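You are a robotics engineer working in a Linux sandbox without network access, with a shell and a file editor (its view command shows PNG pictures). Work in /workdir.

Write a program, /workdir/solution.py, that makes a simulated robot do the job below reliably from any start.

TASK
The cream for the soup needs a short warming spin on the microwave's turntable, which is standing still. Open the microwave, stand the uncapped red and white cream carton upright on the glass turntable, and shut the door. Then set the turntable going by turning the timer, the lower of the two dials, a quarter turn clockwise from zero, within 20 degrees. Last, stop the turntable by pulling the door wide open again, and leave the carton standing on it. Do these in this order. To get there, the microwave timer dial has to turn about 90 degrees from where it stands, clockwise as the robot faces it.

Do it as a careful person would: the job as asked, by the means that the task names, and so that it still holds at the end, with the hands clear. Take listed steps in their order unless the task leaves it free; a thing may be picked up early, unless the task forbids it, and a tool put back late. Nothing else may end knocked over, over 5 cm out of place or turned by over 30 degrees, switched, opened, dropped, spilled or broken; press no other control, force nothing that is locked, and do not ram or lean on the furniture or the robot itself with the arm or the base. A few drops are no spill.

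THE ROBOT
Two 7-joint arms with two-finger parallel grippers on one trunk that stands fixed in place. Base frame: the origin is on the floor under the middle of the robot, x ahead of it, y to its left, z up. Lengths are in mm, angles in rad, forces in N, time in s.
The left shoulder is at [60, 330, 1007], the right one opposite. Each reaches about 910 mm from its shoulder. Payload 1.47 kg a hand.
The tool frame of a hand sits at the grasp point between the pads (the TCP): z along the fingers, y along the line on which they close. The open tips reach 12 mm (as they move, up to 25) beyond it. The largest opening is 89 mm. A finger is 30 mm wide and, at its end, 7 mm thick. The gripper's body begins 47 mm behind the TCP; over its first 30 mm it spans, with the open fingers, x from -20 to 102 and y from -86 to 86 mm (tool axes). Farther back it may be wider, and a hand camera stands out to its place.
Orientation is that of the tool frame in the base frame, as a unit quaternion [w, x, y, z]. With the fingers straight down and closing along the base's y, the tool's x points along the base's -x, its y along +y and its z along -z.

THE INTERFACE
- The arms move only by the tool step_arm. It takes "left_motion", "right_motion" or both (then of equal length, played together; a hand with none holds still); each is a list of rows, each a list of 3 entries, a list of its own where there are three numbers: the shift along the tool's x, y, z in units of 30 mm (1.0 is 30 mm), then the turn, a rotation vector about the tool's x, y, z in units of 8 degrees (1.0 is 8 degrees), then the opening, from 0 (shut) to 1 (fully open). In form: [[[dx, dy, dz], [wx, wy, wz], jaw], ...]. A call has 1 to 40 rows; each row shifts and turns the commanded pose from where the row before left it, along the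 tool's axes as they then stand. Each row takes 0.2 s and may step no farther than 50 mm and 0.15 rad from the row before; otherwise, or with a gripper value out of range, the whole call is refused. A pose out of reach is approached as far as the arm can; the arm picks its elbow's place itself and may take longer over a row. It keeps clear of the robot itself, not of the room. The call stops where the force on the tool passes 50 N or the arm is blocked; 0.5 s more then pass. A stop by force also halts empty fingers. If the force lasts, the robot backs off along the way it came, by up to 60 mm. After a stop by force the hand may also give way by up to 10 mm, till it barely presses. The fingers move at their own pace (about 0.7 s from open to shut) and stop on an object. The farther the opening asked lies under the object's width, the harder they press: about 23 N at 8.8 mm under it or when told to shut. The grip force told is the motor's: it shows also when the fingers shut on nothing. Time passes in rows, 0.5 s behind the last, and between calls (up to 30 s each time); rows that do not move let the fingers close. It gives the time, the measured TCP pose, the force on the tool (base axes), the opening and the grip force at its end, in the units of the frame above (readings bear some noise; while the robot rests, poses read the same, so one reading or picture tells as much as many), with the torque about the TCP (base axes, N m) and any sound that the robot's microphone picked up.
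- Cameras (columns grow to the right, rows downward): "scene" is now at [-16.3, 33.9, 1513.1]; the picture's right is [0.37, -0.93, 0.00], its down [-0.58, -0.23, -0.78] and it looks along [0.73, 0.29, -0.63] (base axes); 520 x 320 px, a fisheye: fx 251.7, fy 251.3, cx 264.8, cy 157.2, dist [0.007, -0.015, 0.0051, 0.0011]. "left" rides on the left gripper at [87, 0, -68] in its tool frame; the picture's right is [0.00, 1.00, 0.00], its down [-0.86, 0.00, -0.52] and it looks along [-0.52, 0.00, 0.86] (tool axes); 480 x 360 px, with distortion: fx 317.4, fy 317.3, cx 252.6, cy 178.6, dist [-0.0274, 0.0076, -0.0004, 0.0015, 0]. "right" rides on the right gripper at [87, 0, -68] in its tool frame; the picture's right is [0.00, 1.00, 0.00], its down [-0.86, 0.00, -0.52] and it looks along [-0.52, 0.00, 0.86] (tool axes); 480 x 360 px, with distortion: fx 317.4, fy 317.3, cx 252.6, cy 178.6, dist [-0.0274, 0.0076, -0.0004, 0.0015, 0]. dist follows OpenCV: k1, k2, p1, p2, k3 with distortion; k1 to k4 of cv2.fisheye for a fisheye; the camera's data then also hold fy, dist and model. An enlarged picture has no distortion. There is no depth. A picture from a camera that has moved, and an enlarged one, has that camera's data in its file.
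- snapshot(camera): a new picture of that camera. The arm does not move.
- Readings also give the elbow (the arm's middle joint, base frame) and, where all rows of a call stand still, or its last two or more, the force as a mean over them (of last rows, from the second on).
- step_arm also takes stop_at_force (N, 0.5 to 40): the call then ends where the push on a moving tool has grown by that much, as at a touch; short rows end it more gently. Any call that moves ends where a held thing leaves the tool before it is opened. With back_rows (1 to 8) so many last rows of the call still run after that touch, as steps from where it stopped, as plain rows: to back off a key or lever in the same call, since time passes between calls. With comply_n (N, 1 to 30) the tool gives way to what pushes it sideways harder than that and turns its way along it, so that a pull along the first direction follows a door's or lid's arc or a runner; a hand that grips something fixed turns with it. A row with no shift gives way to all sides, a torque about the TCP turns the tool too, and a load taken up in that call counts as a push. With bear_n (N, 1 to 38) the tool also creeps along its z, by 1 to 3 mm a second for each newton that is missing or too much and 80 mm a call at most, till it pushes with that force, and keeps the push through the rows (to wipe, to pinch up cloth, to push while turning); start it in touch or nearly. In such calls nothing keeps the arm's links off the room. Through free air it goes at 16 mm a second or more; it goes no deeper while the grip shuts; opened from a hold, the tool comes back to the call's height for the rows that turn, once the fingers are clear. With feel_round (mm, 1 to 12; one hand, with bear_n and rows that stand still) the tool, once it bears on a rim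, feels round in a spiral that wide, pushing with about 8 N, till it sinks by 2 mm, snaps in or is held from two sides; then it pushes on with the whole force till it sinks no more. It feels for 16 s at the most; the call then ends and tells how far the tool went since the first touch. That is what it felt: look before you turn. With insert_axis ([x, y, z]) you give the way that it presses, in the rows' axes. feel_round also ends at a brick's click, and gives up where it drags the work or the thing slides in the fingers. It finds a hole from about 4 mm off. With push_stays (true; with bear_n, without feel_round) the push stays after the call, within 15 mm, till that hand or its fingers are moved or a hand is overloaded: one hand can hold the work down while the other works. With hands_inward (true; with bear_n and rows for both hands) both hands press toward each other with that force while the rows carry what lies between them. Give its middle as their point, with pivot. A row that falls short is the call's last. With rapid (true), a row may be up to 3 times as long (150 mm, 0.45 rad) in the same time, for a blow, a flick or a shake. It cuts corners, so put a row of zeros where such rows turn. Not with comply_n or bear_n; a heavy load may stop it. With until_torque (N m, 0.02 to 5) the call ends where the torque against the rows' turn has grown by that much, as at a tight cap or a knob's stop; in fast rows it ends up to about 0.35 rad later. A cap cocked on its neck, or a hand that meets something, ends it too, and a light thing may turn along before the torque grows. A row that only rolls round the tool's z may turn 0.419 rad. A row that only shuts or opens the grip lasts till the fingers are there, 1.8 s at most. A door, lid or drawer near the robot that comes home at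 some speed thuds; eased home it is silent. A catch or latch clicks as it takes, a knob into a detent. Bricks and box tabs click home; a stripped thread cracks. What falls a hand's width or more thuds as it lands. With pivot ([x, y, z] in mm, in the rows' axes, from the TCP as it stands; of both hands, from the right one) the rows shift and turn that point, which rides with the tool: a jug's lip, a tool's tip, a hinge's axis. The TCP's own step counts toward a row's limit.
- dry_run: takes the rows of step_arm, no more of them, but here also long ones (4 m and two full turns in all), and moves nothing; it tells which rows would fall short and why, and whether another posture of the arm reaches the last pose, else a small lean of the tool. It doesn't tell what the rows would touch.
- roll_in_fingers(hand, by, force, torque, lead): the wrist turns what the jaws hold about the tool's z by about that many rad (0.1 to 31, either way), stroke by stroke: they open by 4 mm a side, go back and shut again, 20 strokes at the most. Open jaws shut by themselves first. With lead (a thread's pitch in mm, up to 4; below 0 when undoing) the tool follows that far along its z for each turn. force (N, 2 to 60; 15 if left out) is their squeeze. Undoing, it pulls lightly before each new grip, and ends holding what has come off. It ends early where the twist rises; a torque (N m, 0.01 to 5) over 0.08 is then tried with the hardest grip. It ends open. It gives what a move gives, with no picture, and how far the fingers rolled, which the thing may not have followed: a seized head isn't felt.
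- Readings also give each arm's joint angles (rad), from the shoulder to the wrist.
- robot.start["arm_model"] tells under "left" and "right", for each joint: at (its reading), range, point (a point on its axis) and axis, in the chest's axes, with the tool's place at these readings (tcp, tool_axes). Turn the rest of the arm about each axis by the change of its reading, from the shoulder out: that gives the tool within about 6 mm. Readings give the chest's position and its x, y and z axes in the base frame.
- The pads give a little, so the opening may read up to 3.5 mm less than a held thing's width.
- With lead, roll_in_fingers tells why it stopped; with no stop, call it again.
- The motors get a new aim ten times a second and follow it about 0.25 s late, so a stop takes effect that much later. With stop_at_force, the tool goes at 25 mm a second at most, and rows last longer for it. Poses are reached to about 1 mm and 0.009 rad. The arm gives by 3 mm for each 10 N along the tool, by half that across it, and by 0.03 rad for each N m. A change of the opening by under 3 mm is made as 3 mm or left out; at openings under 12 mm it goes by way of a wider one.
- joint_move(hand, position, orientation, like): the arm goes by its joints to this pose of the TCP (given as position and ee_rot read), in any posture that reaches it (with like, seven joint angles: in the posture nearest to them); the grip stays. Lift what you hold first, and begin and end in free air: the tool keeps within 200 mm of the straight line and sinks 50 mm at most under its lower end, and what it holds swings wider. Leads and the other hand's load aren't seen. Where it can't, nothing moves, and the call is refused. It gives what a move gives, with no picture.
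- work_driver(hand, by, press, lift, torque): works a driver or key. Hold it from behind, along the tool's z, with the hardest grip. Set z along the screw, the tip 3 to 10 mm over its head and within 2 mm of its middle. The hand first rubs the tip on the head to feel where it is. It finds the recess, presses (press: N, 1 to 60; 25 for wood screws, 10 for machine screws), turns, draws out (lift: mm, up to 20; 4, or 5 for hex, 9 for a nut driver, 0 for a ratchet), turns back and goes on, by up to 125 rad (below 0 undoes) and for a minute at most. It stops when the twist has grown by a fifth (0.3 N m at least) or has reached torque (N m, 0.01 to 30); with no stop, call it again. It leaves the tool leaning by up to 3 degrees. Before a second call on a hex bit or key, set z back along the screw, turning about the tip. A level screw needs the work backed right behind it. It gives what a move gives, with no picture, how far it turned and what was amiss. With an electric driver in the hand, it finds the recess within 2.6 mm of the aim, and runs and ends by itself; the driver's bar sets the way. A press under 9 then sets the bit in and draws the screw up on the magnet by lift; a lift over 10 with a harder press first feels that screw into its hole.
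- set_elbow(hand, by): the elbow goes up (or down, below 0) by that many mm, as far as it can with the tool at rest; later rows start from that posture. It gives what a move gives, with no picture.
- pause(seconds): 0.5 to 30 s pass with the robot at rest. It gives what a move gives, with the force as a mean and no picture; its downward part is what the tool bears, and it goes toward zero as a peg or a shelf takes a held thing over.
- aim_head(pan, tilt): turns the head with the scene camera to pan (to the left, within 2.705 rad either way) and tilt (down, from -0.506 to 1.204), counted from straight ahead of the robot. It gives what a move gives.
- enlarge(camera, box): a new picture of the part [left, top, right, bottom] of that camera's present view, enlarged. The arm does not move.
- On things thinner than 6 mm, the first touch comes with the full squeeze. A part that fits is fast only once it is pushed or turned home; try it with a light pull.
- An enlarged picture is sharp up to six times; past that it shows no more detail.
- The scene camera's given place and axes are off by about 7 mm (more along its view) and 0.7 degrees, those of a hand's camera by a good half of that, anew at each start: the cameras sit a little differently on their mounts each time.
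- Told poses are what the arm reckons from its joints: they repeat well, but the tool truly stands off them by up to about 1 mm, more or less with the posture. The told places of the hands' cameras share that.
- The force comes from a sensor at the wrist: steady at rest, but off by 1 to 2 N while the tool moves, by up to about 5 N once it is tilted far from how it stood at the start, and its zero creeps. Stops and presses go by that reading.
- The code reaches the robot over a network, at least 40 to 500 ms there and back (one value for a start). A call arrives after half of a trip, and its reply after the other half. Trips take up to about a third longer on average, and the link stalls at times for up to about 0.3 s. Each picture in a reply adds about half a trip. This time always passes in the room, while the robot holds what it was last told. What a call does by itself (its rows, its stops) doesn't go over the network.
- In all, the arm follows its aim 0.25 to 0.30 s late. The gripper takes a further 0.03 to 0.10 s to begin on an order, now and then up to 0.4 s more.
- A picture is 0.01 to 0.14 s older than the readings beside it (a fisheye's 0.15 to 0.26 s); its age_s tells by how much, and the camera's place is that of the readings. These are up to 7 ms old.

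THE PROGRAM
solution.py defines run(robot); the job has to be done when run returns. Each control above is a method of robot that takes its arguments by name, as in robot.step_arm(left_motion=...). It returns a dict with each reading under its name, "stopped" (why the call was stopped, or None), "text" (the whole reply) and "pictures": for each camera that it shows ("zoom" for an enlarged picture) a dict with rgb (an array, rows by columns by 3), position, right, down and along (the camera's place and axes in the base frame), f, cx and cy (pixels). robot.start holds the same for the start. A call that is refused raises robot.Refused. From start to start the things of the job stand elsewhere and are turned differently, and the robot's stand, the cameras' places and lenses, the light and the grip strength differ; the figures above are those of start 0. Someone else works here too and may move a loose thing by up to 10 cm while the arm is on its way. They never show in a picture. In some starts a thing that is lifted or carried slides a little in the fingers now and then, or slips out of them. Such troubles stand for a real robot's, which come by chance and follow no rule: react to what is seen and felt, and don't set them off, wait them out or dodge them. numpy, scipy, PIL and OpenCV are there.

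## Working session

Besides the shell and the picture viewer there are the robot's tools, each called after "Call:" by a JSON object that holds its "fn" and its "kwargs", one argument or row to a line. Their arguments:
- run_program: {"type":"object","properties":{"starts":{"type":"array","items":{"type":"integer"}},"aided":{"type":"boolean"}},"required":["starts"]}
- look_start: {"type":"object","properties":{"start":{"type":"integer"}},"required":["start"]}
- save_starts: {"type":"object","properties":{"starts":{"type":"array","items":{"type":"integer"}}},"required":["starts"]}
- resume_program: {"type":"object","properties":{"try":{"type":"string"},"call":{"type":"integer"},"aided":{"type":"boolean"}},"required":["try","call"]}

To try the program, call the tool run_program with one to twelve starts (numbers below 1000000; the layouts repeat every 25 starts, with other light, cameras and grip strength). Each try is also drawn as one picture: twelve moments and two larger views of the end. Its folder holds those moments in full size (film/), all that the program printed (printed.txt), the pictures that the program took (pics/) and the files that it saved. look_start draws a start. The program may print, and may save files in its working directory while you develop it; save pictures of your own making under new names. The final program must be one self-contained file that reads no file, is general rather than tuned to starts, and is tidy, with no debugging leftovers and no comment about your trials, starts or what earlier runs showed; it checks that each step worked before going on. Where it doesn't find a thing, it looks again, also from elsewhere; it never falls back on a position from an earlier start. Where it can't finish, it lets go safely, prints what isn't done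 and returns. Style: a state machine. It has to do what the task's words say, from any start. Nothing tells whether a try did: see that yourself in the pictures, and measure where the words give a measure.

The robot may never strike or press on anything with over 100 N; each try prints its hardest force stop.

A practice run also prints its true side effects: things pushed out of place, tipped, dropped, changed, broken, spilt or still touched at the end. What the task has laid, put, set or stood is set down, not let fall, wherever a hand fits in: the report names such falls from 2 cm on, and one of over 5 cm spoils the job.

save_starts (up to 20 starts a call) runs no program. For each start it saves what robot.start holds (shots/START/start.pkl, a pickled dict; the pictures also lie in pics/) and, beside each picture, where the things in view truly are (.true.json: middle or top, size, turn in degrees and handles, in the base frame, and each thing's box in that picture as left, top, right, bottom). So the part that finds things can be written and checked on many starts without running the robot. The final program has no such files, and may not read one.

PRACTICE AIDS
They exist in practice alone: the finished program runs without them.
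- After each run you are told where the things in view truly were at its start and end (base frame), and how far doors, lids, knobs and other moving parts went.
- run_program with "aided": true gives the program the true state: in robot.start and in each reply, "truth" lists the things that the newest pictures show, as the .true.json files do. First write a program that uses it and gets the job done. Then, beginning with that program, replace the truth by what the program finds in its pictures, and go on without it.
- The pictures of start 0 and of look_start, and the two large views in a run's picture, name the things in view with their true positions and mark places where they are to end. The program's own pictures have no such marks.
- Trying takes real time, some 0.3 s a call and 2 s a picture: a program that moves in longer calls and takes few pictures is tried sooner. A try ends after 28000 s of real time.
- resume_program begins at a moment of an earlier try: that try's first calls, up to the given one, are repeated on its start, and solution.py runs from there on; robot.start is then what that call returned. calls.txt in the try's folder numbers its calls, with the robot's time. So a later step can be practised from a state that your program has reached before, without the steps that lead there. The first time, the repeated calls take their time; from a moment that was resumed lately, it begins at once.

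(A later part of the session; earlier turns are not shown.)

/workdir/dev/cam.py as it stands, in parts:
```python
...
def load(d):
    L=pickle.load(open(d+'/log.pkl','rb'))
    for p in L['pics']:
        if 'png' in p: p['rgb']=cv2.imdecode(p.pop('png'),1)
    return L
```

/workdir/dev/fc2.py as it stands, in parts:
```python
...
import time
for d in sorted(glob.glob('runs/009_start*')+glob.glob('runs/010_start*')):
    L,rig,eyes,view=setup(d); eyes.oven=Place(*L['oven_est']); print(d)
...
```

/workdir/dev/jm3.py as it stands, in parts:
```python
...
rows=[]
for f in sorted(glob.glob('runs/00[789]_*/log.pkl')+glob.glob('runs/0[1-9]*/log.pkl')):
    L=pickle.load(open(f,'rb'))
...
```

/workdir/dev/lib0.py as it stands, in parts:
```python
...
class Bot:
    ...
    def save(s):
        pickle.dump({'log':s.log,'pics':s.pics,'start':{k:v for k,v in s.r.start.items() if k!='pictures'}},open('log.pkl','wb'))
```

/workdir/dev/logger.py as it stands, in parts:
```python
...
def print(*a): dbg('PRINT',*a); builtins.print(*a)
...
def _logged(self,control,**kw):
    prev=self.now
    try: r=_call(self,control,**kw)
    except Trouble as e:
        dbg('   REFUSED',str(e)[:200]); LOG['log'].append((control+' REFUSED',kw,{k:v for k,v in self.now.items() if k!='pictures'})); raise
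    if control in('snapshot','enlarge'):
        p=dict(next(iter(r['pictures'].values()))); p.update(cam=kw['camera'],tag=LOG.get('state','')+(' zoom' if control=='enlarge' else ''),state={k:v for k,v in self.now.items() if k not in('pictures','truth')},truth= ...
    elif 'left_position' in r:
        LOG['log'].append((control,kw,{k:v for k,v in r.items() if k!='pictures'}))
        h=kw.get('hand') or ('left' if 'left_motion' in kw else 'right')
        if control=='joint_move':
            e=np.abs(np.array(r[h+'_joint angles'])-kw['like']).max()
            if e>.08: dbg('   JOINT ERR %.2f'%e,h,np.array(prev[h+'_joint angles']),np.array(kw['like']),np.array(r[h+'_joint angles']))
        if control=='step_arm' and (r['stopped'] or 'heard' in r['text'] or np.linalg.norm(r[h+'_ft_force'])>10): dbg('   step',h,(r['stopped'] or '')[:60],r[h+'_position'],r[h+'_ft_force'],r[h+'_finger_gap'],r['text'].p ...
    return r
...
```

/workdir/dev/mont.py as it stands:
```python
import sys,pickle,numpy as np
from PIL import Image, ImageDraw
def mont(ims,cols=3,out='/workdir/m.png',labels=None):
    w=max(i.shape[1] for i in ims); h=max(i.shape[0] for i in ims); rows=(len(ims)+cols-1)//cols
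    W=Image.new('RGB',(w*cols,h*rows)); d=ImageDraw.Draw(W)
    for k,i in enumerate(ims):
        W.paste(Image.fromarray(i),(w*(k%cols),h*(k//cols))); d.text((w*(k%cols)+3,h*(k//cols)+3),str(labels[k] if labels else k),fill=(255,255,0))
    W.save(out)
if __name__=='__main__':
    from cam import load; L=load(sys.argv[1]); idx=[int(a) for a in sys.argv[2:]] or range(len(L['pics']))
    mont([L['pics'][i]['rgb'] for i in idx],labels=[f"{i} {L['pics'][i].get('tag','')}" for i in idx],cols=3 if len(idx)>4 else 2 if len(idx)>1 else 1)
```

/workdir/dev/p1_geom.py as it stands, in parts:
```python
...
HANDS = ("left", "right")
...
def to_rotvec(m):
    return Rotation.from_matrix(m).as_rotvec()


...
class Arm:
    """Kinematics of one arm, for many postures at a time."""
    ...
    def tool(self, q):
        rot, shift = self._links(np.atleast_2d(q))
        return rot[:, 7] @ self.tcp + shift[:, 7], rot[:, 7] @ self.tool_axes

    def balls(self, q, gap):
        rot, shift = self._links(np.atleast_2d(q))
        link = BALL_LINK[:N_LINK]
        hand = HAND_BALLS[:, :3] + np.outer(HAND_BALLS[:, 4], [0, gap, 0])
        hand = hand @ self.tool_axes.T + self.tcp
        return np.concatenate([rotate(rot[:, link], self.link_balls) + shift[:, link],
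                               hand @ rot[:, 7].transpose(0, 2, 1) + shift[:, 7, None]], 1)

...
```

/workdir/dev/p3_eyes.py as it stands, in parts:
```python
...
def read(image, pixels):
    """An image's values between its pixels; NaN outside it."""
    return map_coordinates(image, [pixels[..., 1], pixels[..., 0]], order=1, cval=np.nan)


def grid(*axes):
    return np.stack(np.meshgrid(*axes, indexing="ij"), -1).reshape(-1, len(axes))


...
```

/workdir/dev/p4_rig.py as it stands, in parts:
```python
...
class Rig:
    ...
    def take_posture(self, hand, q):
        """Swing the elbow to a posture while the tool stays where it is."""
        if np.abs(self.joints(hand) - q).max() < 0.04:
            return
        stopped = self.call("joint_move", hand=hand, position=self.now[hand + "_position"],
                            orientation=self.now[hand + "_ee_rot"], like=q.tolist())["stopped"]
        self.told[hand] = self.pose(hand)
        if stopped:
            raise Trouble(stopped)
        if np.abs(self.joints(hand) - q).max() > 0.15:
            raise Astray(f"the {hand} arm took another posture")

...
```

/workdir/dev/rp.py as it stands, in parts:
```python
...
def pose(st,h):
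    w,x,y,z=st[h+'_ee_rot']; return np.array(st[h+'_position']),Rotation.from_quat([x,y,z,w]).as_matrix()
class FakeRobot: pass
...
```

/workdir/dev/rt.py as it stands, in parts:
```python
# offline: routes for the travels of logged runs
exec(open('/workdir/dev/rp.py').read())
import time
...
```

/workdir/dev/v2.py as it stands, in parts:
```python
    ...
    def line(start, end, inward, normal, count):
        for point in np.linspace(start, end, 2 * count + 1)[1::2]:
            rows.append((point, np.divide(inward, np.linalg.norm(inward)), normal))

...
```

```bash
cd /workdir; grep -E "PRINT|GLIDE|REFUSED|JOINT ERR" runs/013_start*/debug.txt | grep -v "Done:" | cut -c1-260; for s in 14 18; do echo; sed -n '/== set_timer/,$p' runs/013_start$s/debug.txt | cut -c1-200; done
```

```text
runs/013_start13/debug.txt: 114.8    JOINT ERR 0.24 left [ 1.07 -1.1  -0.59  1.83 -0.44  2.08 -1.68] [ 1.02 -1.06 -0.6   1.83 -0.41  2.06 -1.72] [ 0.78 -0.93 -0.6   1.85 -0.3   1.98 -1.92]
runs/013_start13/debug.txt: 114.8    GLIDE the left arm took another posture [ 0.78 -0.93 -0.6   1.85 -0.3   1.98 -1.92] [ 1.03 -0.83 -0.47  1.37 -0.56  2.46 -2.19]
runs/013_start13/debug.txt: 134.9    JOINT ERR 0.08 right [ 0.94 -0.67 -0.21  1.81 -0.75  2.16 -0.8 ] [ 1.08 -0.69 -0.27  1.8  -0.79  2.22 -0.74] [ 1.   -0.68 -0.24  1.81 -0.76  2.18 -0.78]
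runs/013_start13/debug.txt: 226.1    JOINT ERR 0.23 left [-0.56 -0.05  0.36  1.32  0.06  1.9  -0.84] [-0.33 -0.05  0.15  1.33  0.05  1.9  -0.83] [-0.56 -0.05  0.36  1.32  0.06  1.9  -0.84]
runs/013_start13/debug.txt: 226.1    GLIDE the left arm took another posture [-0.56 -0.05  0.36  1.32  0.06  1.9  -0.84] [-0.09  0.2  -0.33  1.24 -0.08  2.23 -1.29]
runs/013_start13/debug.txt: 268.8    JOINT ERR 0.08 right [ 0.94 -0.66 -0.56  2.67 -1.66  1.02 -1.65] [ 1.05 -0.7  -0.64  2.66 -1.69  1.1  -1.65] [ 0.97 -0.67 -0.58  2.67 -1.67  1.04 -1.65]
runs/013_start14/debug.txt: 209.1    JOINT ERR 0.09 right [ 0.9  -0.58 -0.02  2.18 -0.94  2.01  0.45] [ 1.04 -0.58 -0.11  2.17 -0.97  2.07  0.49] [ 0.95 -0.58 -0.05  2.17 -0.94  2.03  0.46]
runs/013_start14/debug.txt: 314.6    JOINT ERR 0.10 left [-1.   -0.74  1.18  1.52  0.12  1.2   0.49] [-0.99 -0.65  1.23  1.49  0.    1.21  0.55] [-0.92 -0.6   1.23  1.52 -0.09  1.2   0.62]
runs/013_start15/debug.txt:  52.4    JOINT ERR 0.08 left [ 1.19 -0.75 -0.97  1.47 -0.31  2.   -1.86] [ 1.25 -0.82 -0.94  1.48 -0.37  2.02 -1.8 ] [ 1.17 -0.74 -0.97  1.48 -0.3   1.99 -1.87]
runs/013_start15/debug.txt: 128.7    JOINT ERR 0.20 left [ 1.29 -1.47 -0.81  2.34 -0.52  1.52 -0.93] [ 1.23 -1.4  -0.82  2.35 -0.46  1.48 -0.99] [ 1.03 -1.21 -0.81  2.36 -0.27  1.39 -1.19]
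runs/013_start15/debug.txt: 128.7    GLIDE the left arm took another posture [ 1.03 -1.21 -0.81  2.36 -0.27  1.39 -1.19] [ 1.03 -0.83 -0.47  1.37 -0.56  2.46 -2.19]
runs/013_start15/debug.txt: 153.4    JOINT ERR 0.08 right [ 0.95 -0.59 -0.18  2.02 -0.94  2.03 -0.04] [ 1.08 -0.6  -0.24  2.01 -0.97  2.08 -0.01] [ 1.   -0.59 -0.2   2.01 -0.95  2.05 -0.03]
runs/013_start15/debug.txt: 155.8    JOINT ERR 0.09 right [ 0.97 -0.54 -0.1   2.17 -1.05  1.94  0.52] [ 1.1  -0.55 -0.19  2.16 -1.08  1.99  0.53] [ 1.   -0.54 -0.13  2.17 -1.06  1.96  0.52]
runs/013_start15/debug.txt: 209.9    JOINT ERR 0.10 left [ 0.99 -0.97 -0.65  1.85 -0.35  1.91 -1.77] [ 1.09 -1.04 -0.65  1.85 -0.41  1.94 -1.69] [ 0.98 -0.97 -0.65  1.86 -0.35  1.9  -1.77]
runs/013_start15/debug.txt: 211.6    JOINT ERR 0.15 left [ 0.97 -0.99 -0.68  1.95 -0.3   1.8  -1.69] [ 1.1  -1.08 -0.68  1.94 -0.38  1.84 -1.58] [ 0.95 -0.98 -0.68  1.96 -0.29  1.79 -1.71]
runs/013_start15/debug.txt: 261.1    JOINT ERR 0.08 right [ 1.3  -0.76 -0.87  2.1  -1.49  1.77 -2.17] [ 1.39 -0.84 -0.89  2.1  -1.55  1.87 -2.17] [ 1.31 -0.78 -0.88  2.1  -1.5   1.78 -2.16]
runs/013_start15/debug.txt: 262.8    JOINT ERR 0.09 right [ 1.33 -0.75 -0.91  2.16 -1.57  1.71 -2.16] [ 1.42 -0.84 -0.92  2.16 -1.63  1.81 -2.17] [ 1.34 -0.77 -0.91  2.16 -1.57  1.73 -2.16]
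runs/013_start15/debug.txt: 264.4    JOINT ERR 0.10 right [ 1.35 -0.75 -0.94  2.22 -1.64  1.66 -2.15] [ 1.45 -0.84 -0.96  2.22 -1.71  1.76 -2.17] [ 1.36 -0.76 -0.94  2.22 -1.65  1.67 -2.15]
runs/013_start15/debug.txt: 266.1    JOINT ERR 0.10 right [ 1.39 -0.75 -0.97  2.29 -1.74  1.61 -2.15] [ 1.48 -0.84 -0.99  2.28 -1.8   1.71 -2.17] [ 1.39 -0.75 -0.97  2.29 -1.74  1.61 -2.15]
runs/013_start15/debug.txt: 267.8    JOINT ERR 0.10 right [ 1.43 -0.74 -1.01  2.33 -1.81  1.57 -2.14] [ 1.5  -0.84 -1.03  2.34 -1.88  1.66 -2.16] [ 1.43 -0.74 -1.01  2.33 -1.81  1.57 -2.14]
runs/013_start15/debug.txt: 269.5    JOINT ERR 0.11 right [ 1.45 -0.74 -1.04  2.39 -1.89  1.51 -2.13] [ 1.53 -0.84 -1.06  2.4  -1.96  1.61 -2.16] [ 1.45 -0.74 -1.04  2.39 -1.9   1.51 -2.13]
runs/013_start15/debug.txt: 271.1    JOINT ERR 0.11 right [ 1.49 -0.73 -1.07  2.45 -1.98  1.46 -2.12] [ 1.56 -0.84 -1.1   2.47 -2.04  1.56 -2.16] [ 1.48 -0.73 -1.07  2.45 -1.98  1.46 -2.12]
runs/013_start15/debug.txt: 272.8    JOINT ERR 0.12 right [ 1.51 -0.72 -1.1   2.51 -2.06  1.41 -2.11] [ 1.59 -0.84 -1.13  2.53 -2.12  1.51 -2.16] [ 1.51 -0.73 -1.1   2.51 -2.06  1.41 -2.11]
runs/013_start15/debug.txt: 274.6    JOINT ERR 0.12 right [ 1.54 -0.72 -1.13  2.57 -2.15  1.36 -2.1 ] [ 1.62 -0.84 -1.17  2.59 -2.2   1.46 -2.16] [ 1.54 -0.72 -1.13  2.57 -2.15  1.36 -2.1 ]
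runs/013_start15/debug.txt: 276.3    JOINT ERR 0.13 right [ 1.58 -0.71 -1.16  2.63 -2.24  1.32 -2.08] [ 1.64 -0.85 -1.21  2.65 -2.29  1.41 -2.16] [ 1.58 -0.71 -1.16  2.63 -2.24  1.32 -2.09]
runs/013_start15/debug.txt: 292.6    JOINT ERR 0.13 right [ 1.27 -1.28 -1.1   2.41 -1.89  0.92 -1.6 ] [ 1.31 -1.34 -1.09  2.42 -1.91  0.99 -1.62] [ 1.24 -1.22 -1.11  2.41 -1.87  0.86 -1.58]
runs/013_start15/debug.txt: 294.5    JOINT ERR 0.20 right [ 1.2  -1.16 -1.03  2.37 -1.75  0.93 -1.64] [ 1.29 -1.29 -1.01  2.38 -1.81  1.07 -1.66] [ 1.16 -1.1  -1.03  2.37 -1.72  0.87 -1.63]
runs/013_start15/debug.txt: 294.5    GLIDE the right arm took another posture [ 1.16 -1.1  -1.03  2.37 -1.72  0.87 -1.63] [ 1.16 -0.95 -0.45  2.09 -1.11  1.66 -1.97]
runs/013_start15/debug.txt: 296.8    JOINT ERR 0.11 right [ 1.06 -0.97 -0.86  2.07 -1.31  1.29 -1.81] [ 1.12 -1.02 -0.86  2.06 -1.36  1.36 -1.8 ] [ 1.02 -0.93 -0.86  2.07 -1.28  1.24 -1.82]
runs/013_start15/debug.txt: 298.5    JOINT ERR 0.15 right [ 1.   -0.9  -0.82  2.   -1.18  1.36 -1.88] [ 1.11 -1.   -0.81  1.98 -1.27  1.48 -1.84] [ 0.96 -0.87 -0.82  2.   -1.14  1.33 -1.89]
runs/013_start15/debug.txt: 298.5    GLIDE the right arm took another posture [ 0.96 -0.87 -0.82  2.   -1.14  1.33 -1.89] [ 1.03 -0.83 -0.47  1.37 -0.56  2.46 -2.19]
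runs/013_start15/debug.txt: 312.5    JOINT ERR 0.23 left [ 0.99  0.07 -0.21  1.3  -0.59  1.48  0.02] [ 1.21  0.07 -0.45  1.31 -0.57  1.46  0.02] [ 0.99  0.07 -0.21  1.3  -0.59  1.48  0.02]
runs/013_start15/debug.txt: 312.5    GLIDE the left arm took another posture [ 0.99  0.07 -0.21  1.3  -0.59  1.48  0.02] [ 1.3   0.58 -0.44  1.27 -0.56  0.9   1.24]
runs/013_start15/debug.txt: 333.4    JOINT ERR 0.15 left [ 1.36 -1.53 -0.83  2.31 -0.55  1.56 -0.93] [ 1.3  -1.45 -0.84  2.3  -0.49  1.52 -1.  ] [ 1.15 -1.3  -0.86  2.33 -0.35  1.44 -1.15]
runs/013_start15/debug.txt: 333.4    GLIDE the left arm took another posture [ 1.15 -1.3  -0.86  2.33 -0.35  1.44 -1.15] [ 1.03 -0.83 -0.47  1.37 -0.56  2.46 -2.19]
runs/013_start15/debug.txt: 335.7    JOINT ERR 0.18 left [ 1.18 -1.21 -0.71  2.01 -0.47  1.81 -1.43] [ 1.11 -1.15 -0.73  2.01 -0.42  1.78 -1.5 ] [ 0.94 -1.02 -0.72  2.03 -0.3   1.71 -1.64]
runs/013_start15/debug.txt: 335.7    GLIDE the left arm took another posture [ 0.94 -1.02 -0.72  2.03 -0.3   1.71 -1.64] [ 1.03 -0.83 -0.47  1.37 -0.56  2.46 -2.19]
runs/013_start16/debug.txt:  96.8    JOINT ERR 0.09 left [ 0.94 -0.13 -0.24  1.54 -0.54  1.42 -0.11] [ 1.17 -0.14 -0.45  1.54 -0.58  1.44 -0.08] [ 1.09 -0.13 -0.38  1.54 -0.56  1.43 -0.09]
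runs/013_start16/debug.txt: 123.2    JOINT ERR 0.40 left [ 1.2  -1.19 -0.65  1.78 -0.53  2.12 -1.58] [ 1.13 -1.14 -0.67  1.78 -0.5   2.09 -1.65] [ 0.73 -0.87 -0.71  1.82 -0.27  1.93 -1.98]
runs/013_start16/debug.txt: 123.2    GLIDE the left arm took another posture [ 0.73 -0.87 -0.71  1.82 -0.27  1.93 -1.98] [ 1.03 -0.83 -0.47  1.37 -0.56  2.46 -2.19]
runs/013_start16/debug.txt: 144.2    JOINT ERR 0.09 right [ 0.91 -0.65 -0.11  2.06 -1.    1.9  -0.07] [ 1.04 -0.66 -0.17  2.05 -1.04  1.96 -0.04] [ 0.95 -0.65 -0.13  2.05 -1.01  1.92 -0.06]
runs/013_start16/debug.txt: 200.2    JOINT ERR 0.10 left [ 0.92 -0.99 -0.71  1.87 -0.33  1.94 -1.76] [ 1.02 -1.05 -0.7   1.86 -0.39  1.98 -1.68] [ 0.92 -0.99 -0.71  1.87 -0.33  1.94 -1.76]
runs/013_start16/debug.txt: 201.8    JOINT ERR 0.09 left [ 0.91 -1.   -0.76  1.96 -0.28  1.85 -1.69] [ 1.02 -1.1  -0.75  1.96 -0.35  1.88 -1.58] [ 0.93 -1.03 -0.76  1.96 -0.29  1.85 -1.67]
runs/013_start16/debug.txt: 227.1    JOINT ERR 0.20 left [ 0.54 -0.07  0.26  1.58 -0.75  1.33  0.3 ] [ 0.74 -0.05  0.07  1.56 -0.76  1.35  0.31] [ 0.54 -0.07  0.26  1.58 -0.75  1.33  0.3 ]
runs/013_start16/debug.txt: 227.1    GLIDE the left arm took another posture [ 0.54 -0.07  0.26  1.58 -0.75  1.33  0.3 ] [ 1.03 -0.83 -0.47  1.37 -0.56  2.46 -2.19]
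runs/013_start16/debug.txt: 260.4    JOINT ERR 0.09 right [ 0.86 -0.72 -0.12  2.14 -1.79  1.1  -1.54] [ 0.98 -0.73 -0.16  2.14 -1.83  1.17 -1.56] [ 0.89 -0.72 -0.13  2.14 -1.8   1.12 -1.54]
runs/013_start16/debug.txt: 299.7    JOINT ERR 0.33 left [ 1.27 -1.48 -0.78  2.11 -0.52  1.84 -1.11] [ 1.2  -1.4  -0.81  2.11 -0.47  1.8  -1.19] [ 0.88 -1.08 -0.84  2.15 -0.22  1.66 -1.52]
runs/013_start16/debug.txt: 299.7    GLIDE the left arm took another posture [ 0.88 -1.08 -0.84  2.15 -0.22  1.66 -1.52] [ 1.03 -0.83 -0.47  1.37 -0.56  2.46 -2.19]
runs/013_start17/debug.txt: 156.6    JOINT ERR 0.32 left [ 1.15 -1.07 -0.64  1.78 -0.48  2.07 -1.68] [ 1.09 -1.03 -0.65  1.77 -0.44  2.05 -1.74] [ 0.77 -0.84 -0.65  1.8  -0.27  1.94 -1.98]
runs/013_start17/debug.txt: 156.6    GLIDE the left arm took another posture [ 0.77 -0.84 -0.65  1.8  -0.27  1.94 -1.98] [ 1.03 -0.83 -0.47  1.37 -0.56  2.46 -2.19]
runs/013_start17/debug.txt: 185.4    JOINT ERR 0.09 right [ 0.99 -0.72 -0.31  1.82 -0.82  2.15 -0.88] [ 1.11 -0.75 -0.34  1.81 -0.86  2.2  -0.83] [ 1.02 -0.73 -0.32  1.81 -0.83  2.15 -0.87]
runs/013_start17/debug.txt: 193.3    JOINT ERR 0.09 right [ 1.05 -0.68 -0.19  2.12 -1.03  1.96  0.08] [ 1.16 -0.69 -0.25  2.12 -1.07  2.02  0.11] [ 1.07 -0.69 -0.2   2.12 -1.04  1.97  0.08]
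runs/013_start17/debug.txt: 330.1    JOINT ERR 0.08 right [ 0.84 -0.54 -0.3   2.02 -1.18  1.43 -1.77] [ 0.96 -0.56 -0.37  2.01 -1.23  1.48 -1.75] [ 0.88 -0.55 -0.32  2.02 -1.19  1.45 -1.76]
runs/013_start17/debug.txt: 375.1    JOINT ERR 0.10 left [ 1.17 -1.1  -0.62  1.79 -0.5   2.08 -1.63] [ 1.09 -1.05 -0.64  1.79 -0.46  2.05 -1.7 ] [ 1.   -0.99 -0.64  1.8  -0.41  2.   -1.77]
runs/013_start18/debug.txt: 143.3    JOINT ERR 0.34 left [ 1.26 -1.46 -0.81  2.12 -0.49  1.81 -1.14] [ 1.2  -1.39 -0.84  2.12 -0.44  1.77 -1.2 ] [ 0.88 -1.05 -0.87  2.15 -0.18  1.64 -1.54]
runs/013_start18/debug.txt: 143.3    GLIDE the left arm took another posture [ 0.88 -1.05 -0.87  2.15 -0.18  1.64 -1.54] [ 1.03 -0.83 -0.47  1.37 -0.56  2.46 -2.19]
runs/013_start18/debug.txt: 168.0    JOINT ERR 0.12 right [ 0.86  0.09  0.39  2.21 -1.29  1.88  2.35] [ 0.74  0.09  0.52  2.21 -1.3   1.89  2.34] [ 0.86  0.09  0.39  2.2  -1.29  1.88  2.34]
runs/013_start21/debug.txt: 112.0    JOINT ERR 0.16 left [ 0.91  0.09 -0.01  1.89 -0.77  0.73  1.22] [ 1.06  0.09 -0.17  1.89 -0.74  0.72  1.2 ] [ 0.91  0.09 -0.01  1.89 -0.77  0.72  1.22]
runs/013_start21/debug.txt: 112.0    GLIDE the left arm took another posture [ 0.91  0.09 -0.01  1.89 -0.77  0.72  1.22] [ 1.06  0.09 -0.17  1.89 -0.74  0.72  1.2 ]
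runs/013_start21/debug.txt: 114.0    JOINT ERR 0.16 left [ 0.91  0.09 -0.01  1.88 -0.77  0.73  1.22] [ 1.06  0.09 -0.17  1.89 -0.74  0.72  1.2 ] [ 0.91  0.09 -0.01  1.88 -0.77  0.73  1.22]
runs/013_start21/debug.txt: 114.0    GLIDE the left arm took another posture [ 0.91  0.09 -0.01  1.88 -0.77  0.73  1.22] [ 1.06  0.09 -0.17  1.89 -0.74  0.72  1.2 ]
runs/013_start21/debug.txt: 137.0    JOINT ERR 0.31 left [ 1.14 -1.16 -0.66  1.8  -0.47  2.14 -1.67] [ 1.08 -1.11 -0.67  1.81 -0.44  2.11 -1.72] [ 0.77 -0.91 -0.7   1.83 -0.28  2.   -2.  ]
runs/013_start21/debug.txt: 137.0    GLIDE the left arm took another posture [ 0.77 -0.91 -0.7   1.83 -0.28  2.   -2.  ] [ 1.03 -0.83 -0.47  1.37 -0.56  2.46 -2.19]
runs/013_start21/debug.txt: 167.4    JOINT ERR 0.08 right [ 1.19 -0.69 -0.42  1.85 -0.82  2.21 -0.76] [ 1.33 -0.73 -0.47  1.84 -0.87  2.28 -0.7 ] [ 1.25 -0.7  -0.45  1.85 -0.84  2.24 -0.73]
runs/013_start21/debug.txt: 169.4    JOINT ERR 0.10 right [ 1.23 -0.68 -0.42  1.9  -0.86  2.2  -0.61] [ 1.37 -0.72 -0.47  1.89 -0.9   2.27 -0.55] [ 1.27 -0.69 -0.43  1.9  -0.87  2.21 -0.6 ]
runs/013_start21/debug.txt: 171.4    JOINT ERR 0.09 right [ 1.26 -0.68 -0.41  1.94 -0.89  2.18 -0.46] [ 1.4  -0.72 -0.47  1.94 -0.93  2.25 -0.4 ] [ 1.32 -0.69 -0.43  1.94 -0.9   2.2  -0.43]
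runs/013_start21/debug.txt: 173.3    JOINT ERR 0.09 right [ 1.29 -0.67 -0.4   2.   -0.92  2.16 -0.3 ] [ 1.44 -0.71 -0.46  1.98 -0.96  2.23 -0.25] [ 1.35 -0.68 -0.43  1.99 -0.94  2.19 -0.29]
runs/013_start21/debug.txt: 175.4    JOINT ERR 0.11 right [ 1.32 -0.66 -0.39  2.04 -0.96  2.14 -0.14] [ 1.47 -0.7  -0.46  2.03 -0.99  2.22 -0.1 ] [ 1.36 -0.67 -0.41  2.04 -0.97  2.16 -0.13]
runs/013_start21/debug.txt: 177.3    JOINT ERR 0.11 right [ 1.37 -0.65 -0.4   2.09 -0.99  2.13  0.  ] [ 1.5  -0.69 -0.46  2.08 -1.03  2.2   0.05] [ 1.4  -0.66 -0.41  2.08 -1.    2.15  0.01]
runs/013_start21/debug.txt: 179.3    JOINT ERR 0.10 right [ 1.38 -0.64 -0.38  2.13 -1.02  2.1   0.15] [ 1.54 -0.68 -0.46  2.12 -1.06  2.19  0.2 ] [ 1.44 -0.65 -0.41  2.13 -1.03  2.13  0.17]
runs/013_start21/debug.txt: 181.2    JOINT ERR 0.12 right [ 1.42 -0.64 -0.38  2.18 -1.05  2.09  0.31] [ 1.57 -0.67 -0.46  2.17 -1.09  2.17  0.35] [ 1.45 -0.64 -0.4   2.17 -1.06  2.1   0.32]
runs/013_start21/debug.txt: 183.2    JOINT ERR 0.12 right [ 1.46 -0.63 -0.38  2.23 -1.09  2.08  0.47] [ 1.6  -0.66 -0.46  2.22 -1.12  2.15  0.51] [ 1.49 -0.64 -0.39  2.22 -1.09  2.09  0.48]
runs/013_start21/debug.txt: 185.2    JOINT ERR 0.11 right [ 1.5  -0.62 -0.38  2.27 -1.12  2.06  0.63] [ 1.64 -0.66 -0.46  2.26 -1.15  2.14  0.66] [ 1.53 -0.63 -0.39  2.27 -1.13  2.08  0.63]
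runs/013_start21/debug.txt: 187.2    JOINT ERR 0.12 right [ 1.52 -0.61 -0.36  2.32 -1.15  2.04  0.78] [ 1.67 -0.65 -0.46  2.31 -1.19  2.12  0.81] [ 1.55 -0.62 -0.39  2.31 -1.15  2.06  0.79]
runs/013_start21/debug.txt: 189.2    JOINT ERR 0.11 right [ 1.57 -0.6  -0.37  2.36 -1.19  2.03  0.94] [ 1.71 -0.64 -0.46  2.36 -1.22  2.1   0.96] [ 1.59 -0.61 -0.39  2.36 -1.19  2.05  0.94]
runs/013_start21/debug.txt: 191.1    JOINT ERR 0.12 right [ 1.59 -0.59 -0.36  2.41 -1.21  2.01  1.08] [ 1.74 -0.63 -0.46  2.4  -1.25  2.09  1.11] [ 1.62 -0.6  -0.38  2.4  -1.22  2.03  1.09]
runs/013_start21/debug.txt: 193.0    JOINT ERR 0.10 right [ 1.62 -0.58 -0.35  2.46 -1.24  1.99  1.24] [ 1.77 -0.62 -0.46  2.45 -1.28  2.07  1.26] [ 1.67 -0.6  -0.39  2.45 -1.26  2.02  1.24]
runs/013_start21/debug.txt: 197.6    JOINT ERR 0.10 right [ 1.82 -0.55 -0.35  2.68 -1.42  1.93  2.02] [ 1.94 -0.58 -0.45  2.68 -1.44  1.99  2.02] [ 1.84 -0.55 -0.37  2.68 -1.42  1.94  2.01]
runs/013_start21/debug.txt: 293.9    GLIDE the left hand fell short of its pose [ 0.97 -0.83 -0.46  1.39 -0.53  2.45 -2.19] [ 1.03 -0.83 -0.47  1.37 -0.56  2.46 -2.19]
runs/013_start22/debug.txt: 121.4    JOINT ERR 0.17 left [ 1.19 -1.46 -0.73  2.27 -0.41  1.74 -1.07] [ 1.11 -1.39 -0.74  2.28 -0.36  1.7  -1.15] [ 0.94 -1.24 -0.74  2.29 -0.23  1.65 -1.31]
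runs/013_start22/debug.txt: 121.4    GLIDE the left arm took another posture [ 0.94 -1.24 -0.74  2.29 -0.23  1.65 -1.31] [ 1.03 -0.83 -0.47  1.37 -0.56  2.46 -2.19]
runs/013_start22/debug.txt: 232.3    JOINT ERR 0.23 left [ 0.39 -0.06  0.53  1.53 -0.84  1.51  0.21] [ 0.62 -0.05  0.32  1.52 -0.85  1.53  0.22] [ 0.39 -0.06  0.53  1.52 -0.84  1.51  0.21]
runs/013_start22/debug.txt: 232.3    GLIDE the left arm took another posture [ 0.39 -0.06  0.53  1.52 -0.84  1.51  0.21] [ 1.03 -0.83 -0.47  1.37 -0.56  2.46 -2.19]
runs/013_start22/debug.txt: 289.1    JOINT ERR 0.14 right [ 0.78 -0.9  -0.73  1.89 -0.93  1.64 -1.83] [ 0.86 -0.95 -0.74  1.88 -0.99  1.71 -1.8 ] [ 0.72 -0.85 -0.73  1.89 -0.89  1.6  -1.86]
runs/013_start22/debug.txt: 290.8    JOINT ERR 0.14 right [ 0.73 -0.84 -0.69  1.82 -0.82  1.71 -1.93] [ 0.88 -0.93 -0.7   1.81 -0.93  1.82 -1.85] [ 0.74 -0.84 -0.7   1.82 -0.83  1.72 -1.92]
runs/013_start23/debug.txt: 106.7    JOINT ERR 0.10 left [ 0.9  -0.25 -0.28  1.56 -0.5   1.52 -0.52] [ 1.15 -0.27 -0.47  1.55 -0.56  1.56 -0.48] [ 1.05 -0.26 -0.4   1.55 -0.54  1.54 -0.5 ]
runs/013_start23/debug.txt: 132.9    JOINT ERR 0.40 left [ 1.22 -1.19 -0.65  1.77 -0.53  2.13 -1.59] [ 1.14 -1.13 -0.68  1.77 -0.49  2.09 -1.66] [ 0.74 -0.86 -0.71  1.81 -0.27  1.93 -2.  ]
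runs/013_start23/debug.txt: 132.9    GLIDE the left arm took another posture [ 0.74 -0.86 -0.71  1.81 -0.27  1.93 -2.  ] [ 1.03 -0.83 -0.47  1.37 -0.56  2.46 -2.19]
runs/013_start23/debug.txt: 163.1    JOINT ERR 0.08 right [ 0.92 -0.17  0.35  2.48 -1.37  1.66  2.33] [ 1.   -0.17  0.27  2.49 -1.38  1.67  2.33] [ 0.92 -0.17  0.35  2.48 -1.37  1.66  2.33]
runs/013_start23/debug.txt: 244.9    JOINT ERR 0.20 left [ 0.41  0.02  0.45  1.58 -0.84  1.29  0.54] [ 0.61  0.03  0.25  1.57 -0.83  1.3   0.52] [ 0.41  0.02  0.45  1.58 -0.84  1.29  0.54]
runs/013_start23/debug.txt: 244.9    GLIDE the left arm took another posture [ 0.41  0.02  0.45  1.58 -0.84  1.29  0.54] [ 1.03 -0.83 -0.47  1.37 -0.56  2.46 -2.19]
runs/013_start23/debug.txt: 263.5    JOINT ERR 0.08 right [ 1.11  0.07 -0.44  2.46 -1.96  1.31 -2.19] [ 1.03  0.06 -0.35  2.47 -1.96  1.32 -2.2 ] [ 1.11  0.07 -0.44  2.46 -1.96  1.31 -2.19]
runs/013_start23/debug.txt: 317.3    JOINT ERR 0.26 left [ 1.15 -1.19 -0.68  1.85 -0.49  2.04 -1.54] [ 1.1  -1.15 -0.69  1.85 -0.47  2.01 -1.59] [ 0.84 -0.96 -0.72  1.88 -0.31  1.9  -1.81]
runs/013_start23/debug.txt: 317.3    GLIDE the left arm took another posture [ 0.84 -0.96 -0.72  1.88 -0.31  1.9  -1.81] [ 1.03 -0.83 -0.47  1.37 -0.56  2.46 -2.19]
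runs/013_start24/debug.txt: 171.5    JOINT ERR 0.09 right [ 0.96 -0.64 -0.31  1.82 -0.81  2.15 -0.76] [ 1.11 -0.67 -0.37  1.81 -0.85  2.21 -0.7 ] [ 1.02 -0.66 -0.34  1.82 -0.82  2.17 -0.74]
runs/013_start24/debug.txt: 173.5    JOINT ERR 0.09 right [ 0.99 -0.63 -0.31  1.85 -0.84  2.14 -0.61] [ 1.12 -0.66 -0.36  1.85 -0.88  2.19 -0.56] [ 1.02 -0.64 -0.32  1.85 -0.85  2.15 -0.59]
runs/013_start24/debug.txt: 178.1    JOINT ERR 0.08 right [ 1.   -0.58 -0.24  2.01 -0.95  2.04 -0.06] [ 1.15 -0.6  -0.32  2.   -0.99  2.11 -0.01] [ 1.07 -0.59 -0.28  2.01 -0.97  2.07 -0.04]
runs/013_start24/debug.txt: 270.1    JOINT ERR 0.21 left [ 0.62 -0.04  0.26  1.31 -0.8   1.67 -0.21] [ 0.83 -0.04  0.05  1.31 -0.81  1.67 -0.21] [ 0.62 -0.04  0.26  1.3  -0.8   1.67 -0.21]
runs/013_start24/debug.txt: 270.1    GLIDE the left arm took another posture [ 0.62 -0.04  0.26  1.3  -0.8   1.67 -0.21] [ 1.03 -0.83 -0.47  1.37 -0.56  2.46 -2.19]
runs/013_start24/debug.txt: 354.2    JOINT ERR 0.24 left [ 1.24 -1.23 -0.71  1.98 -0.49  1.84 -1.41] [ 1.18 -1.18 -0.72  1.98 -0.45  1.82 -1.46] [ 0.94 -1.   -0.73  2.   -0.28  1.72 -1.67]
runs/013_start24/debug.txt: 354.2    GLIDE the left arm took another posture [ 0.94 -1.   -0.73  2.   -0.28  1.72 -1.67] [ 1.03 -0.83 -0.47  1.37 -0.56  2.46 -2.19]
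runs/013_start3/debug.txt:  55.2    JOINT ERR 0.20 left [ 0.45 -0.03 -0.66  1.38  0.21  2.15 -2.41] [ 0.25 -0.02 -0.47  1.38  0.22  2.16 -2.42] [ 0.45 -0.03 -0.66  1.38  0.21  2.16 -2.41]
runs/013_start3/debug.txt:  55.2    GLIDE the left arm took another posture [ 0.45 -0.03 -0.66  1.38  0.21  2.16 -2.41] [-0.01  0.25 -0.47  1.38  0.47  2.06 -2.49]
runs/013_start3/debug.txt:  59.0    JOINT ERR 0.08 left [ 0.12  0.27 -0.62  1.37  0.5   2.08 -2.52] [-0.01  0.25 -0.47  1.38  0.47  2.06 -2.49] [ 0.06  0.26 -0.55  1.37  0.49  2.07 -2.5 ]
runs/013_start3/debug.txt: 104.9    JOINT ERR 0.19 left [ 0.68 -0.01  0.19  1.81 -0.74  0.96  0.81] [ 0.49 -0.01  0.38  1.81 -0.74  0.96  0.81] [ 0.68 -0.01  0.19  1.81 -0.74  0.96  0.81]
runs/013_start3/debug.txt: 104.9    GLIDE the left arm took another posture [ 0.68 -0.01  0.19  1.81 -0.74  0.96  0.81] [ 0.43  0.09  0.49  1.86 -0.76  0.77  1.18]
runs/013_start3/debug.txt: 146.7    JOINT ERR 0.09 right [ 1.1  -0.61 -0.41  1.66 -0.7   2.26 -1.08] [ 1.23 -0.64 -0.46  1.64 -0.74  2.31 -1.02] [ 1.14 -0.62 -0.43  1.66 -0.72  2.27 -1.06]
runs/013_start3/debug.txt: 148.7    JOINT ERR 0.08 right [ 1.11 -0.58 -0.4   1.69 -0.72  2.23 -0.94] [ 1.25 -0.62 -0.45  1.68 -0.76  2.29 -0.87] [ 1.17 -0.6  -0.43  1.68 -0.73  2.26 -0.91]
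runs/013_start3/debug.txt: 150.3    JOINT ERR 0.08 right [ 1.14 -0.56 -0.4   1.72 -0.75  2.22 -0.78] [ 1.28 -0.6  -0.45  1.71 -0.79  2.27 -0.73] [ 1.2  -0.58 -0.42  1.72 -0.76  2.24 -0.76]
runs/013_start3/debug.txt: 152.0    JOINT ERR 0.10 right [ 1.17 -0.55 -0.39  1.76 -0.78  2.2  -0.63] [ 1.31 -0.57 -0.45  1.74 -0.81  2.26 -0.58] [ 1.21 -0.55 -0.41  1.75 -0.79  2.22 -0.62]
runs/013_start3/debug.txt: 153.8    JOINT ERR 0.09 right [ 1.18 -0.52 -0.37  1.79 -0.8   2.19 -0.48] [ 1.33 -0.55 -0.45  1.78 -0.83  2.24 -0.43] [ 1.24 -0.53 -0.41  1.79 -0.81  2.21 -0.46]
runs/013_start3/debug.txt: 155.7    JOINT ERR 0.09 right [ 1.2  -0.47 -0.34  1.86 -0.84  2.14 -0.18] [ 1.39 -0.5  -0.44  1.84 -0.88  2.2  -0.14] [ 1.29 -0.49 -0.39  1.85 -0.85  2.17 -0.16]
runs/013_start3/debug.txt: 157.6    JOINT ERR 0.10 right [ 1.26 -0.43 -0.33  1.92 -0.89  2.11  0.12] [ 1.44 -0.46 -0.44  1.91 -0.92  2.17  0.16] [ 1.34 -0.44 -0.38  1.92 -0.9   2.14  0.14]
runs/013_start3/debug.txt: 159.7    JOINT ERR 0.10 right [ 1.31 -0.36 -0.28  2.02 -0.95  2.06  0.57] [ 1.52 -0.39 -0.44  2.01 -0.99  2.12  0.6 ] [ 1.42 -0.37 -0.37  2.01 -0.97  2.09  0.59]
runs/013_start3/debug.txt: 162.2    JOINT ERR 0.10 right [ 1.4  -0.25 -0.21  2.18 -1.08  1.97  1.32] [ 1.65 -0.27 -0.43  2.18 -1.11  2.03  1.34] [ 1.55 -0.26 -0.35  2.18 -1.1   2.    1.33]
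runs/013_start3/debug.txt: 165.3    JOINT ERR 0.10 right [ 1.59 -0.1  -0.17  2.41 -1.26  1.88  2.38] [ 1.84 -0.11 -0.41  2.41 -1.27  1.91  2.38] [ 1.74 -0.1  -0.32  2.41 -1.26  1.9   2.38]
runs/013_start9/debug.txt: 160.2    JOINT ERR 0.08 right [ 0.99 -0.72 -0.36  1.78 -0.78  2.19 -1.03] [ 1.1  -0.74 -0.39  1.76 -0.81  2.25 -0.98] [ 1.02 -0.72 -0.37  1.77 -0.79  2.21 -1.02]
runs/013_start9/debug.txt: 164.1    JOINT ERR 0.08 right [ 1.   -0.7  -0.33  1.86 -0.84  2.15 -0.75] [ 1.12 -0.73 -0.37  1.85 -0.87  2.21 -0.71] [ 1.04 -0.71 -0.34  1.86 -0.85  2.16 -0.74]
runs/013_start9/debug.txt: 166.0    JOINT ERR 0.10 right [ 1.01 -0.69 -0.32  1.9  -0.86  2.12 -0.62] [ 1.13 -0.72 -0.36  1.89 -0.9   2.18 -0.57] [ 1.04 -0.7  -0.33  1.9  -0.87  2.14 -0.61]
runs/013_start9/debug.txt: 167.9    JOINT ERR 0.08 right [ 1.03 -0.68 -0.31  1.94 -0.9   2.11 -0.48] [ 1.14 -0.71 -0.35  1.93 -0.93  2.16 -0.44] [ 1.06 -0.69 -0.32  1.94 -0.9   2.12 -0.47]
runs/013_start9/debug.txt: 335.2    JOINT ERR 0.14 left [ 1.2  -1.13 -0.66  1.88 -0.48  1.95 -1.54] [ 1.12 -1.08 -0.67  1.89 -0.44  1.91 -1.61] [ 0.98 -0.98 -0.68  1.9  -0.35  1.85 -1.72]
runs/013_start9/debug.txt: 337.1    JOINT ERR 0.14 left [ 0.98 -0.96 -0.64  1.8  -0.4   1.97 -1.81] [ 1.1  -1.03 -0.63  1.78 -0.46  2.02 -1.72] [ 0.96 -0.95 -0.64  1.8  -0.39  1.97 -1.83]

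 336.9 == set_timer
 336.9     plan #42 DialPath right m1.02 [ 95. -27.]
 336.9     route #42 right 2
 350.4     ridge_angle #44 0 16.2
 364.3     ridge_angle #46 95 20.3
 364.3 == check
 364.3     route #46 right 3
 396.3     door_scores #48 0 0.66
 396.3 == open_door
 396.3     plan #48 DoorPath left m1.40 [ 40. -22. 165.  -5.  -0.  -5.]
 396.3     route #48 left 3
 433.0     learn #49 True left  ([602.7  56.4 909.7] -0.0) [ 3.24  1.37 -3.23  0.04 -0.12 -0.35]
 451.9 == check
 451.9     route #49 left 2
 460.8     door_scores #51 92 0.41
 463.6     standing_cartons #53 [[([ 776.  -122.4  963.3] 82.5), 0.86]]
 463.6     carton_at #53 ([ 173.4 -178.6   52. ] 82.5)
 463.6 == finish
 463.6 PRINT Done: the carton has had its spin, and stands on the turntable behind the open door.

 278.1 == set_timer
 278.1     plan #41 DialPath right m1.00 [ 85. -25.]
 278.1     route #41 right 2
 288.5     ridge_angle #43 0 34.0
 303.1     ridge_angle #45 96 34.0
 303.1 == check
 303.1     route #45 right 3
 339.1     door_scores #47 0 0.64
 339.1 == open_door
 339.1     plan #47 DoorPath left m1.40 [ 47. -20. 165.   0.  -0.   0.]
 339.1     route #47 left 3
 369.5     learn #48 True left  ([652.9 207.1 911.1] 0.0) [-1.44  0.4  -3.08 -0.12 -0.2  -0.46]
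 385.0 == check
 385.0     route #48 left 2
 398.5     door_scores #50 92 0.54
 400.5     standing_cartons #52 [[([830.4  29.6 963.4] 33.9), 0.63]]
 400.5     carton_at #52 ([ 177.5 -177.6   52. ] 33.9)
 400.5 == finish
 400.5 PRINT Done: the carton has had its spin, and stands on the turntable behind the open door.
```

```bash
cd /workdir; cat > dev/jm4.py <<'E'
exec(open('/workdir/dev/rp.py').read())
def null(arm,q):
    e=1e-4; P,R=arm.tool(q); Q=q+e*np.eye(7); P2,R2=arm.tool(Q)
    J=np.c_[(P2-P)/300,[to_rotvec(r@R[0].T) for r in R2]].T/e
    n=np.linalg.svd(J)[2][-1]; return n*np.sign(n[0])
rows=[]
for d in sorted(glob.glob('runs/010_start*')+glob.glob('runs/013_start*')):
    L=pickle.load(open(d+'/log.pkl','rb')); arms={h:Arm(L['start'],h) for h in HANDS}; prev=L['start']
    for c,kw,r in L['log']:
        if c=='joint_move':
            h=kw['hand']; a=arms[h]; like=np.array(kw['like']); b=np.array(prev[h+'_joint angles']); q=np.array(r[h+'_joint angles']); n=null(a,like)
            P,R=a.tool(like); w,x,y,z=kw['orientation']; RR=Rotation.from_quat([x,y,z,w]).as_matrix()
            Pq,Rq=a.tool(q); pm,rm=pose(r,h)
            rows.append((int(d[5:8]),h=='left',(b-like)@n,(q-like)@n,np.abs(q-like).max(),np.linalg.norm(P[0]-kw['position']),np.linalg.norm(to_rotvec(R[0].T@RR)),np.linalg.norm(Pq[0]-pm),r['clock']-prev['clock'],np.linalg.norm(a.balls(q,0)-a.balls(like,0),axis=2).max(),*like))
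        prev=r
A=np.array(rows); np.save('/tmp/jm4.npy',A)
for run in (10,13):
  for l in (0,1):
    B=A[(A[:,0]==run)&(A[:,1]==l)]
    print(run,'left' if l else 'right',len(B),'err pct',np.percentile(B[:,4],[25,50,75,90,95,99]),'signed',np.percentile(B[:,3],[1,10,25,50,75,90,99]),'seed miss',np.percentile(B[:,5],[50,90]),np.percentile(B[:,6],[50,90])*100,'fk',np.percentile(B[:,7],[50,90]),'t',np.median(B[:,8]),'balls',np.percentile(B[:,9],[50,90,99]))
import matplotlib; matplotlib.use('Agg'); import matplotlib.pyplot as plt
f,ax=plt.subplots(2,3,figsize=(15,9))
for l in (0,1):
    B=A[(A[:,0]==13)&(A[:,1]==l)]; ax[l,0].plot(B[:,2],B[:,3],'.'); ax[l,0].set_title('before vs after'); ax[l,0].grid()
    ax[l,1].plot(B[:,11],B[:,3],'.'); ax[l,1].set_title('013 after vs q1'); ax[l,1].set_ylim(-.7,.7)
    B=A[(A[:,0]==10)&(A[:,1]==l)]; ax[l,2].plot(B[:,11],B[:,3],'.'); ax[l,2].set_ylim(-.7,.7); ax[l,2].set_title('010 after vs q1')
plt.savefig('m.png',dpi=70)
E
python dev/jm4.py
```

```text
10 right 330 err pct [0.02 0.03 0.06 0.09 0.11 0.5 ] signed [-0.72 -0.12 -0.07 -0.04 -0.02  0.01  0.11] seed miss [0. 0.] [0. 0.] fk [0.43 0.71] t 1.7000000000000028 balls [  4.77  14.2  121.05]
10 left 329 err pct [0.01 0.03 0.05 0.09 0.15 0.41] signed [-0.59 -0.12 -0.07 -0.03 -0.02  0.02  0.09] seed miss [0. 0.] [0. 0.] fk [0.5  0.86] t 1.7000000000000028 balls [ 4.07 10.82 93.29]
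13 right 355 err pct [0.02 0.05 0.07 0.09 0.11 0.14] signed [-0.21 -0.13 -0.1  -0.07 -0.03 -0.01  0.09] seed miss [0.79 1.31] [0.53 0.85] fk [0.48 0.81] t 1.0 balls [ 9.32 18.91 39.54]
13 left 367 err pct [0.01 0.02 0.04 0.08 0.17 0.32] signed [-0.54 -0.09 -0.05 -0.02  0.    0.03  0.1 ] seed miss [0.82 1.71] [0.58 0.95] fk [0.47 0.84] t 1.099999999999966 balls [ 4.48 13.6  99.66]Traceback (most recent call last):
  File "/workdir/dev/jm4.py", line 21, in <module>
    import matplotlib; matplotlib.use('Agg'); import matplotlib.pyplot as plt
    ^^^^^^^^^^^^^^^^^
ModuleNotFoundError: No module named 'matplotlib'
```

```bash
cd /workdir; cat > dev/jm5.py <<'E'
import numpy as np, cv2
A=np.load('/tmp/jm4.npy')
def plot(x,y,xr,yr,t):
    im=np.full((330,420,3),255,np.uint8)
    f=lambda a,b:(int((a-xr[0])/(xr[1]-xr[0])*420),int(330-(np.clip(b,*yr)-yr[0])/(yr[1]-yr[0])*329))
    for v in np.arange(-1,1,.1): cv2.line(im,f(xr[0],v),f(xr[1],v),(220,220,220))
    cv2.line(im,f(xr[0],0),f(xr[1],0),(0,0,0)); cv2.line(im,f(0,yr[0]),f(0,yr[1]),(0,0,0))
    for a,b in zip(x,y): cv2.circle(im,f(a,b),2,(200,0,0),-1)
    cv2.putText(im,t,(5,15),0,.5,(0,0,200)); cv2.rectangle(im,(0,0),(419,329),(0,0,0)); return im
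R=[]
for l in (0,1):
    B=A[(A[:,0]==13)&(A[:,1]==l)]; C=A[(A[:,0]==10)&(A[:,1]==l)]
    R.append(np.hstack([plot(B[:,2],B[:,3],(-.5,.5),(-.7,.3),'before/after %d'%l),plot(B[:,11],B[:,3],(-1.8,1),(-.7,.3),'013 vs q1'),plot(C[:,11],C[:,3],(-1.8,1),(-.7,.3),'010 vs q1')]))
cv2.imwrite('m.png',np.vstack(R))
np.set_printoptions(precision=2,suppress=True,linewidth=200)
C=A[(A[:,0]==10)&(A[:,4]>.2)]; print(C[:,[1,3,4,9,10,11,12,13,14,15,16]])
E
python dev/jm5.py
```

```text
[[  1.    -0.58   0.42  90.05   1.03  -0.83  -0.47   1.37  -0.56   2.46  -2.19]
 [  0.    -0.61   0.44  93.42   1.03  -0.83  -0.47   1.37  -0.56   2.46  -2.19]
 [  1.    -0.37   0.22  68.69   1.06  -1.12  -0.71   1.87  -0.44   1.99  -1.63]
 [  1.    -0.6    0.44  93.54   1.03  -0.83  -0.47   1.37  -0.56   2.46  -2.19]
 [  0.    -0.76   0.52 129.03   0.01  -1.1   -0.26   2.22   1.01   0.74  -0.75]
 [  0.    -0.98   0.73 198.87  -0.09  -1.59  -0.99   2.54   2.21  -0.08   0.24]
 [  0.    -0.51   0.3   91.95  -0.23  -1.02  -0.79   2.44   1.34   0.91   0.34]
 [  0.     0.61   0.39 101.5    0.21  -0.93  -0.5    1.91  -1.34   1.32  -1.64]
 [  0.    -2.3    1.87 342.68  -0.04  -1.08  -0.5    2.22  -1.85   1.05  -1.41]
 [  0.    -0.52   0.29  78.8    0.41  -0.89  -1.02   1.8   -1.32   1.12  -1.68]
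 [  1.    -0.6    0.45  94.35   1.03  -0.83  -0.47   1.37  -0.56   2.46  -2.19]
 [  1.    -0.42   0.25  79.26   1.07  -1.18  -0.69   1.88  -0.48   2.    -1.56]
 [  0.    -1.87   2.2  291.76   0.34  -0.94  -0.41   1.97  -1.33   1.23  -1.76]
 [  1.     0.28   0.2   13.89   0.63   0.06   0.36   1.33  -0.96   1.68  -0.08]
 [  1.    -0.5    0.27  97.26   1.21  -1.29  -0.77   2.13  -0.46   1.68  -1.25]
 [  0.    -0.6    0.44  93.56   1.03  -0.83  -0.47   1.37  -0.56   2.46  -2.19]
 [  1.    -0.4    0.24  74.76   1.08  -1.15  -0.7    1.85  -0.45   2.    -1.6 ]
 [  1.    -0.6    0.44  92.65   1.03  -0.83  -0.47   1.37  -0.56   2.46  -2.19]
 [  1.    -0.28   0.2   14.9    0.71  -0.04  -0.02   1.31   0.18   1.75  -1.67]
 [  1.    -0.64   0.39 120.     1.1   -1.2   -0.66   1.87  -0.45   2.07  -1.58]]
```

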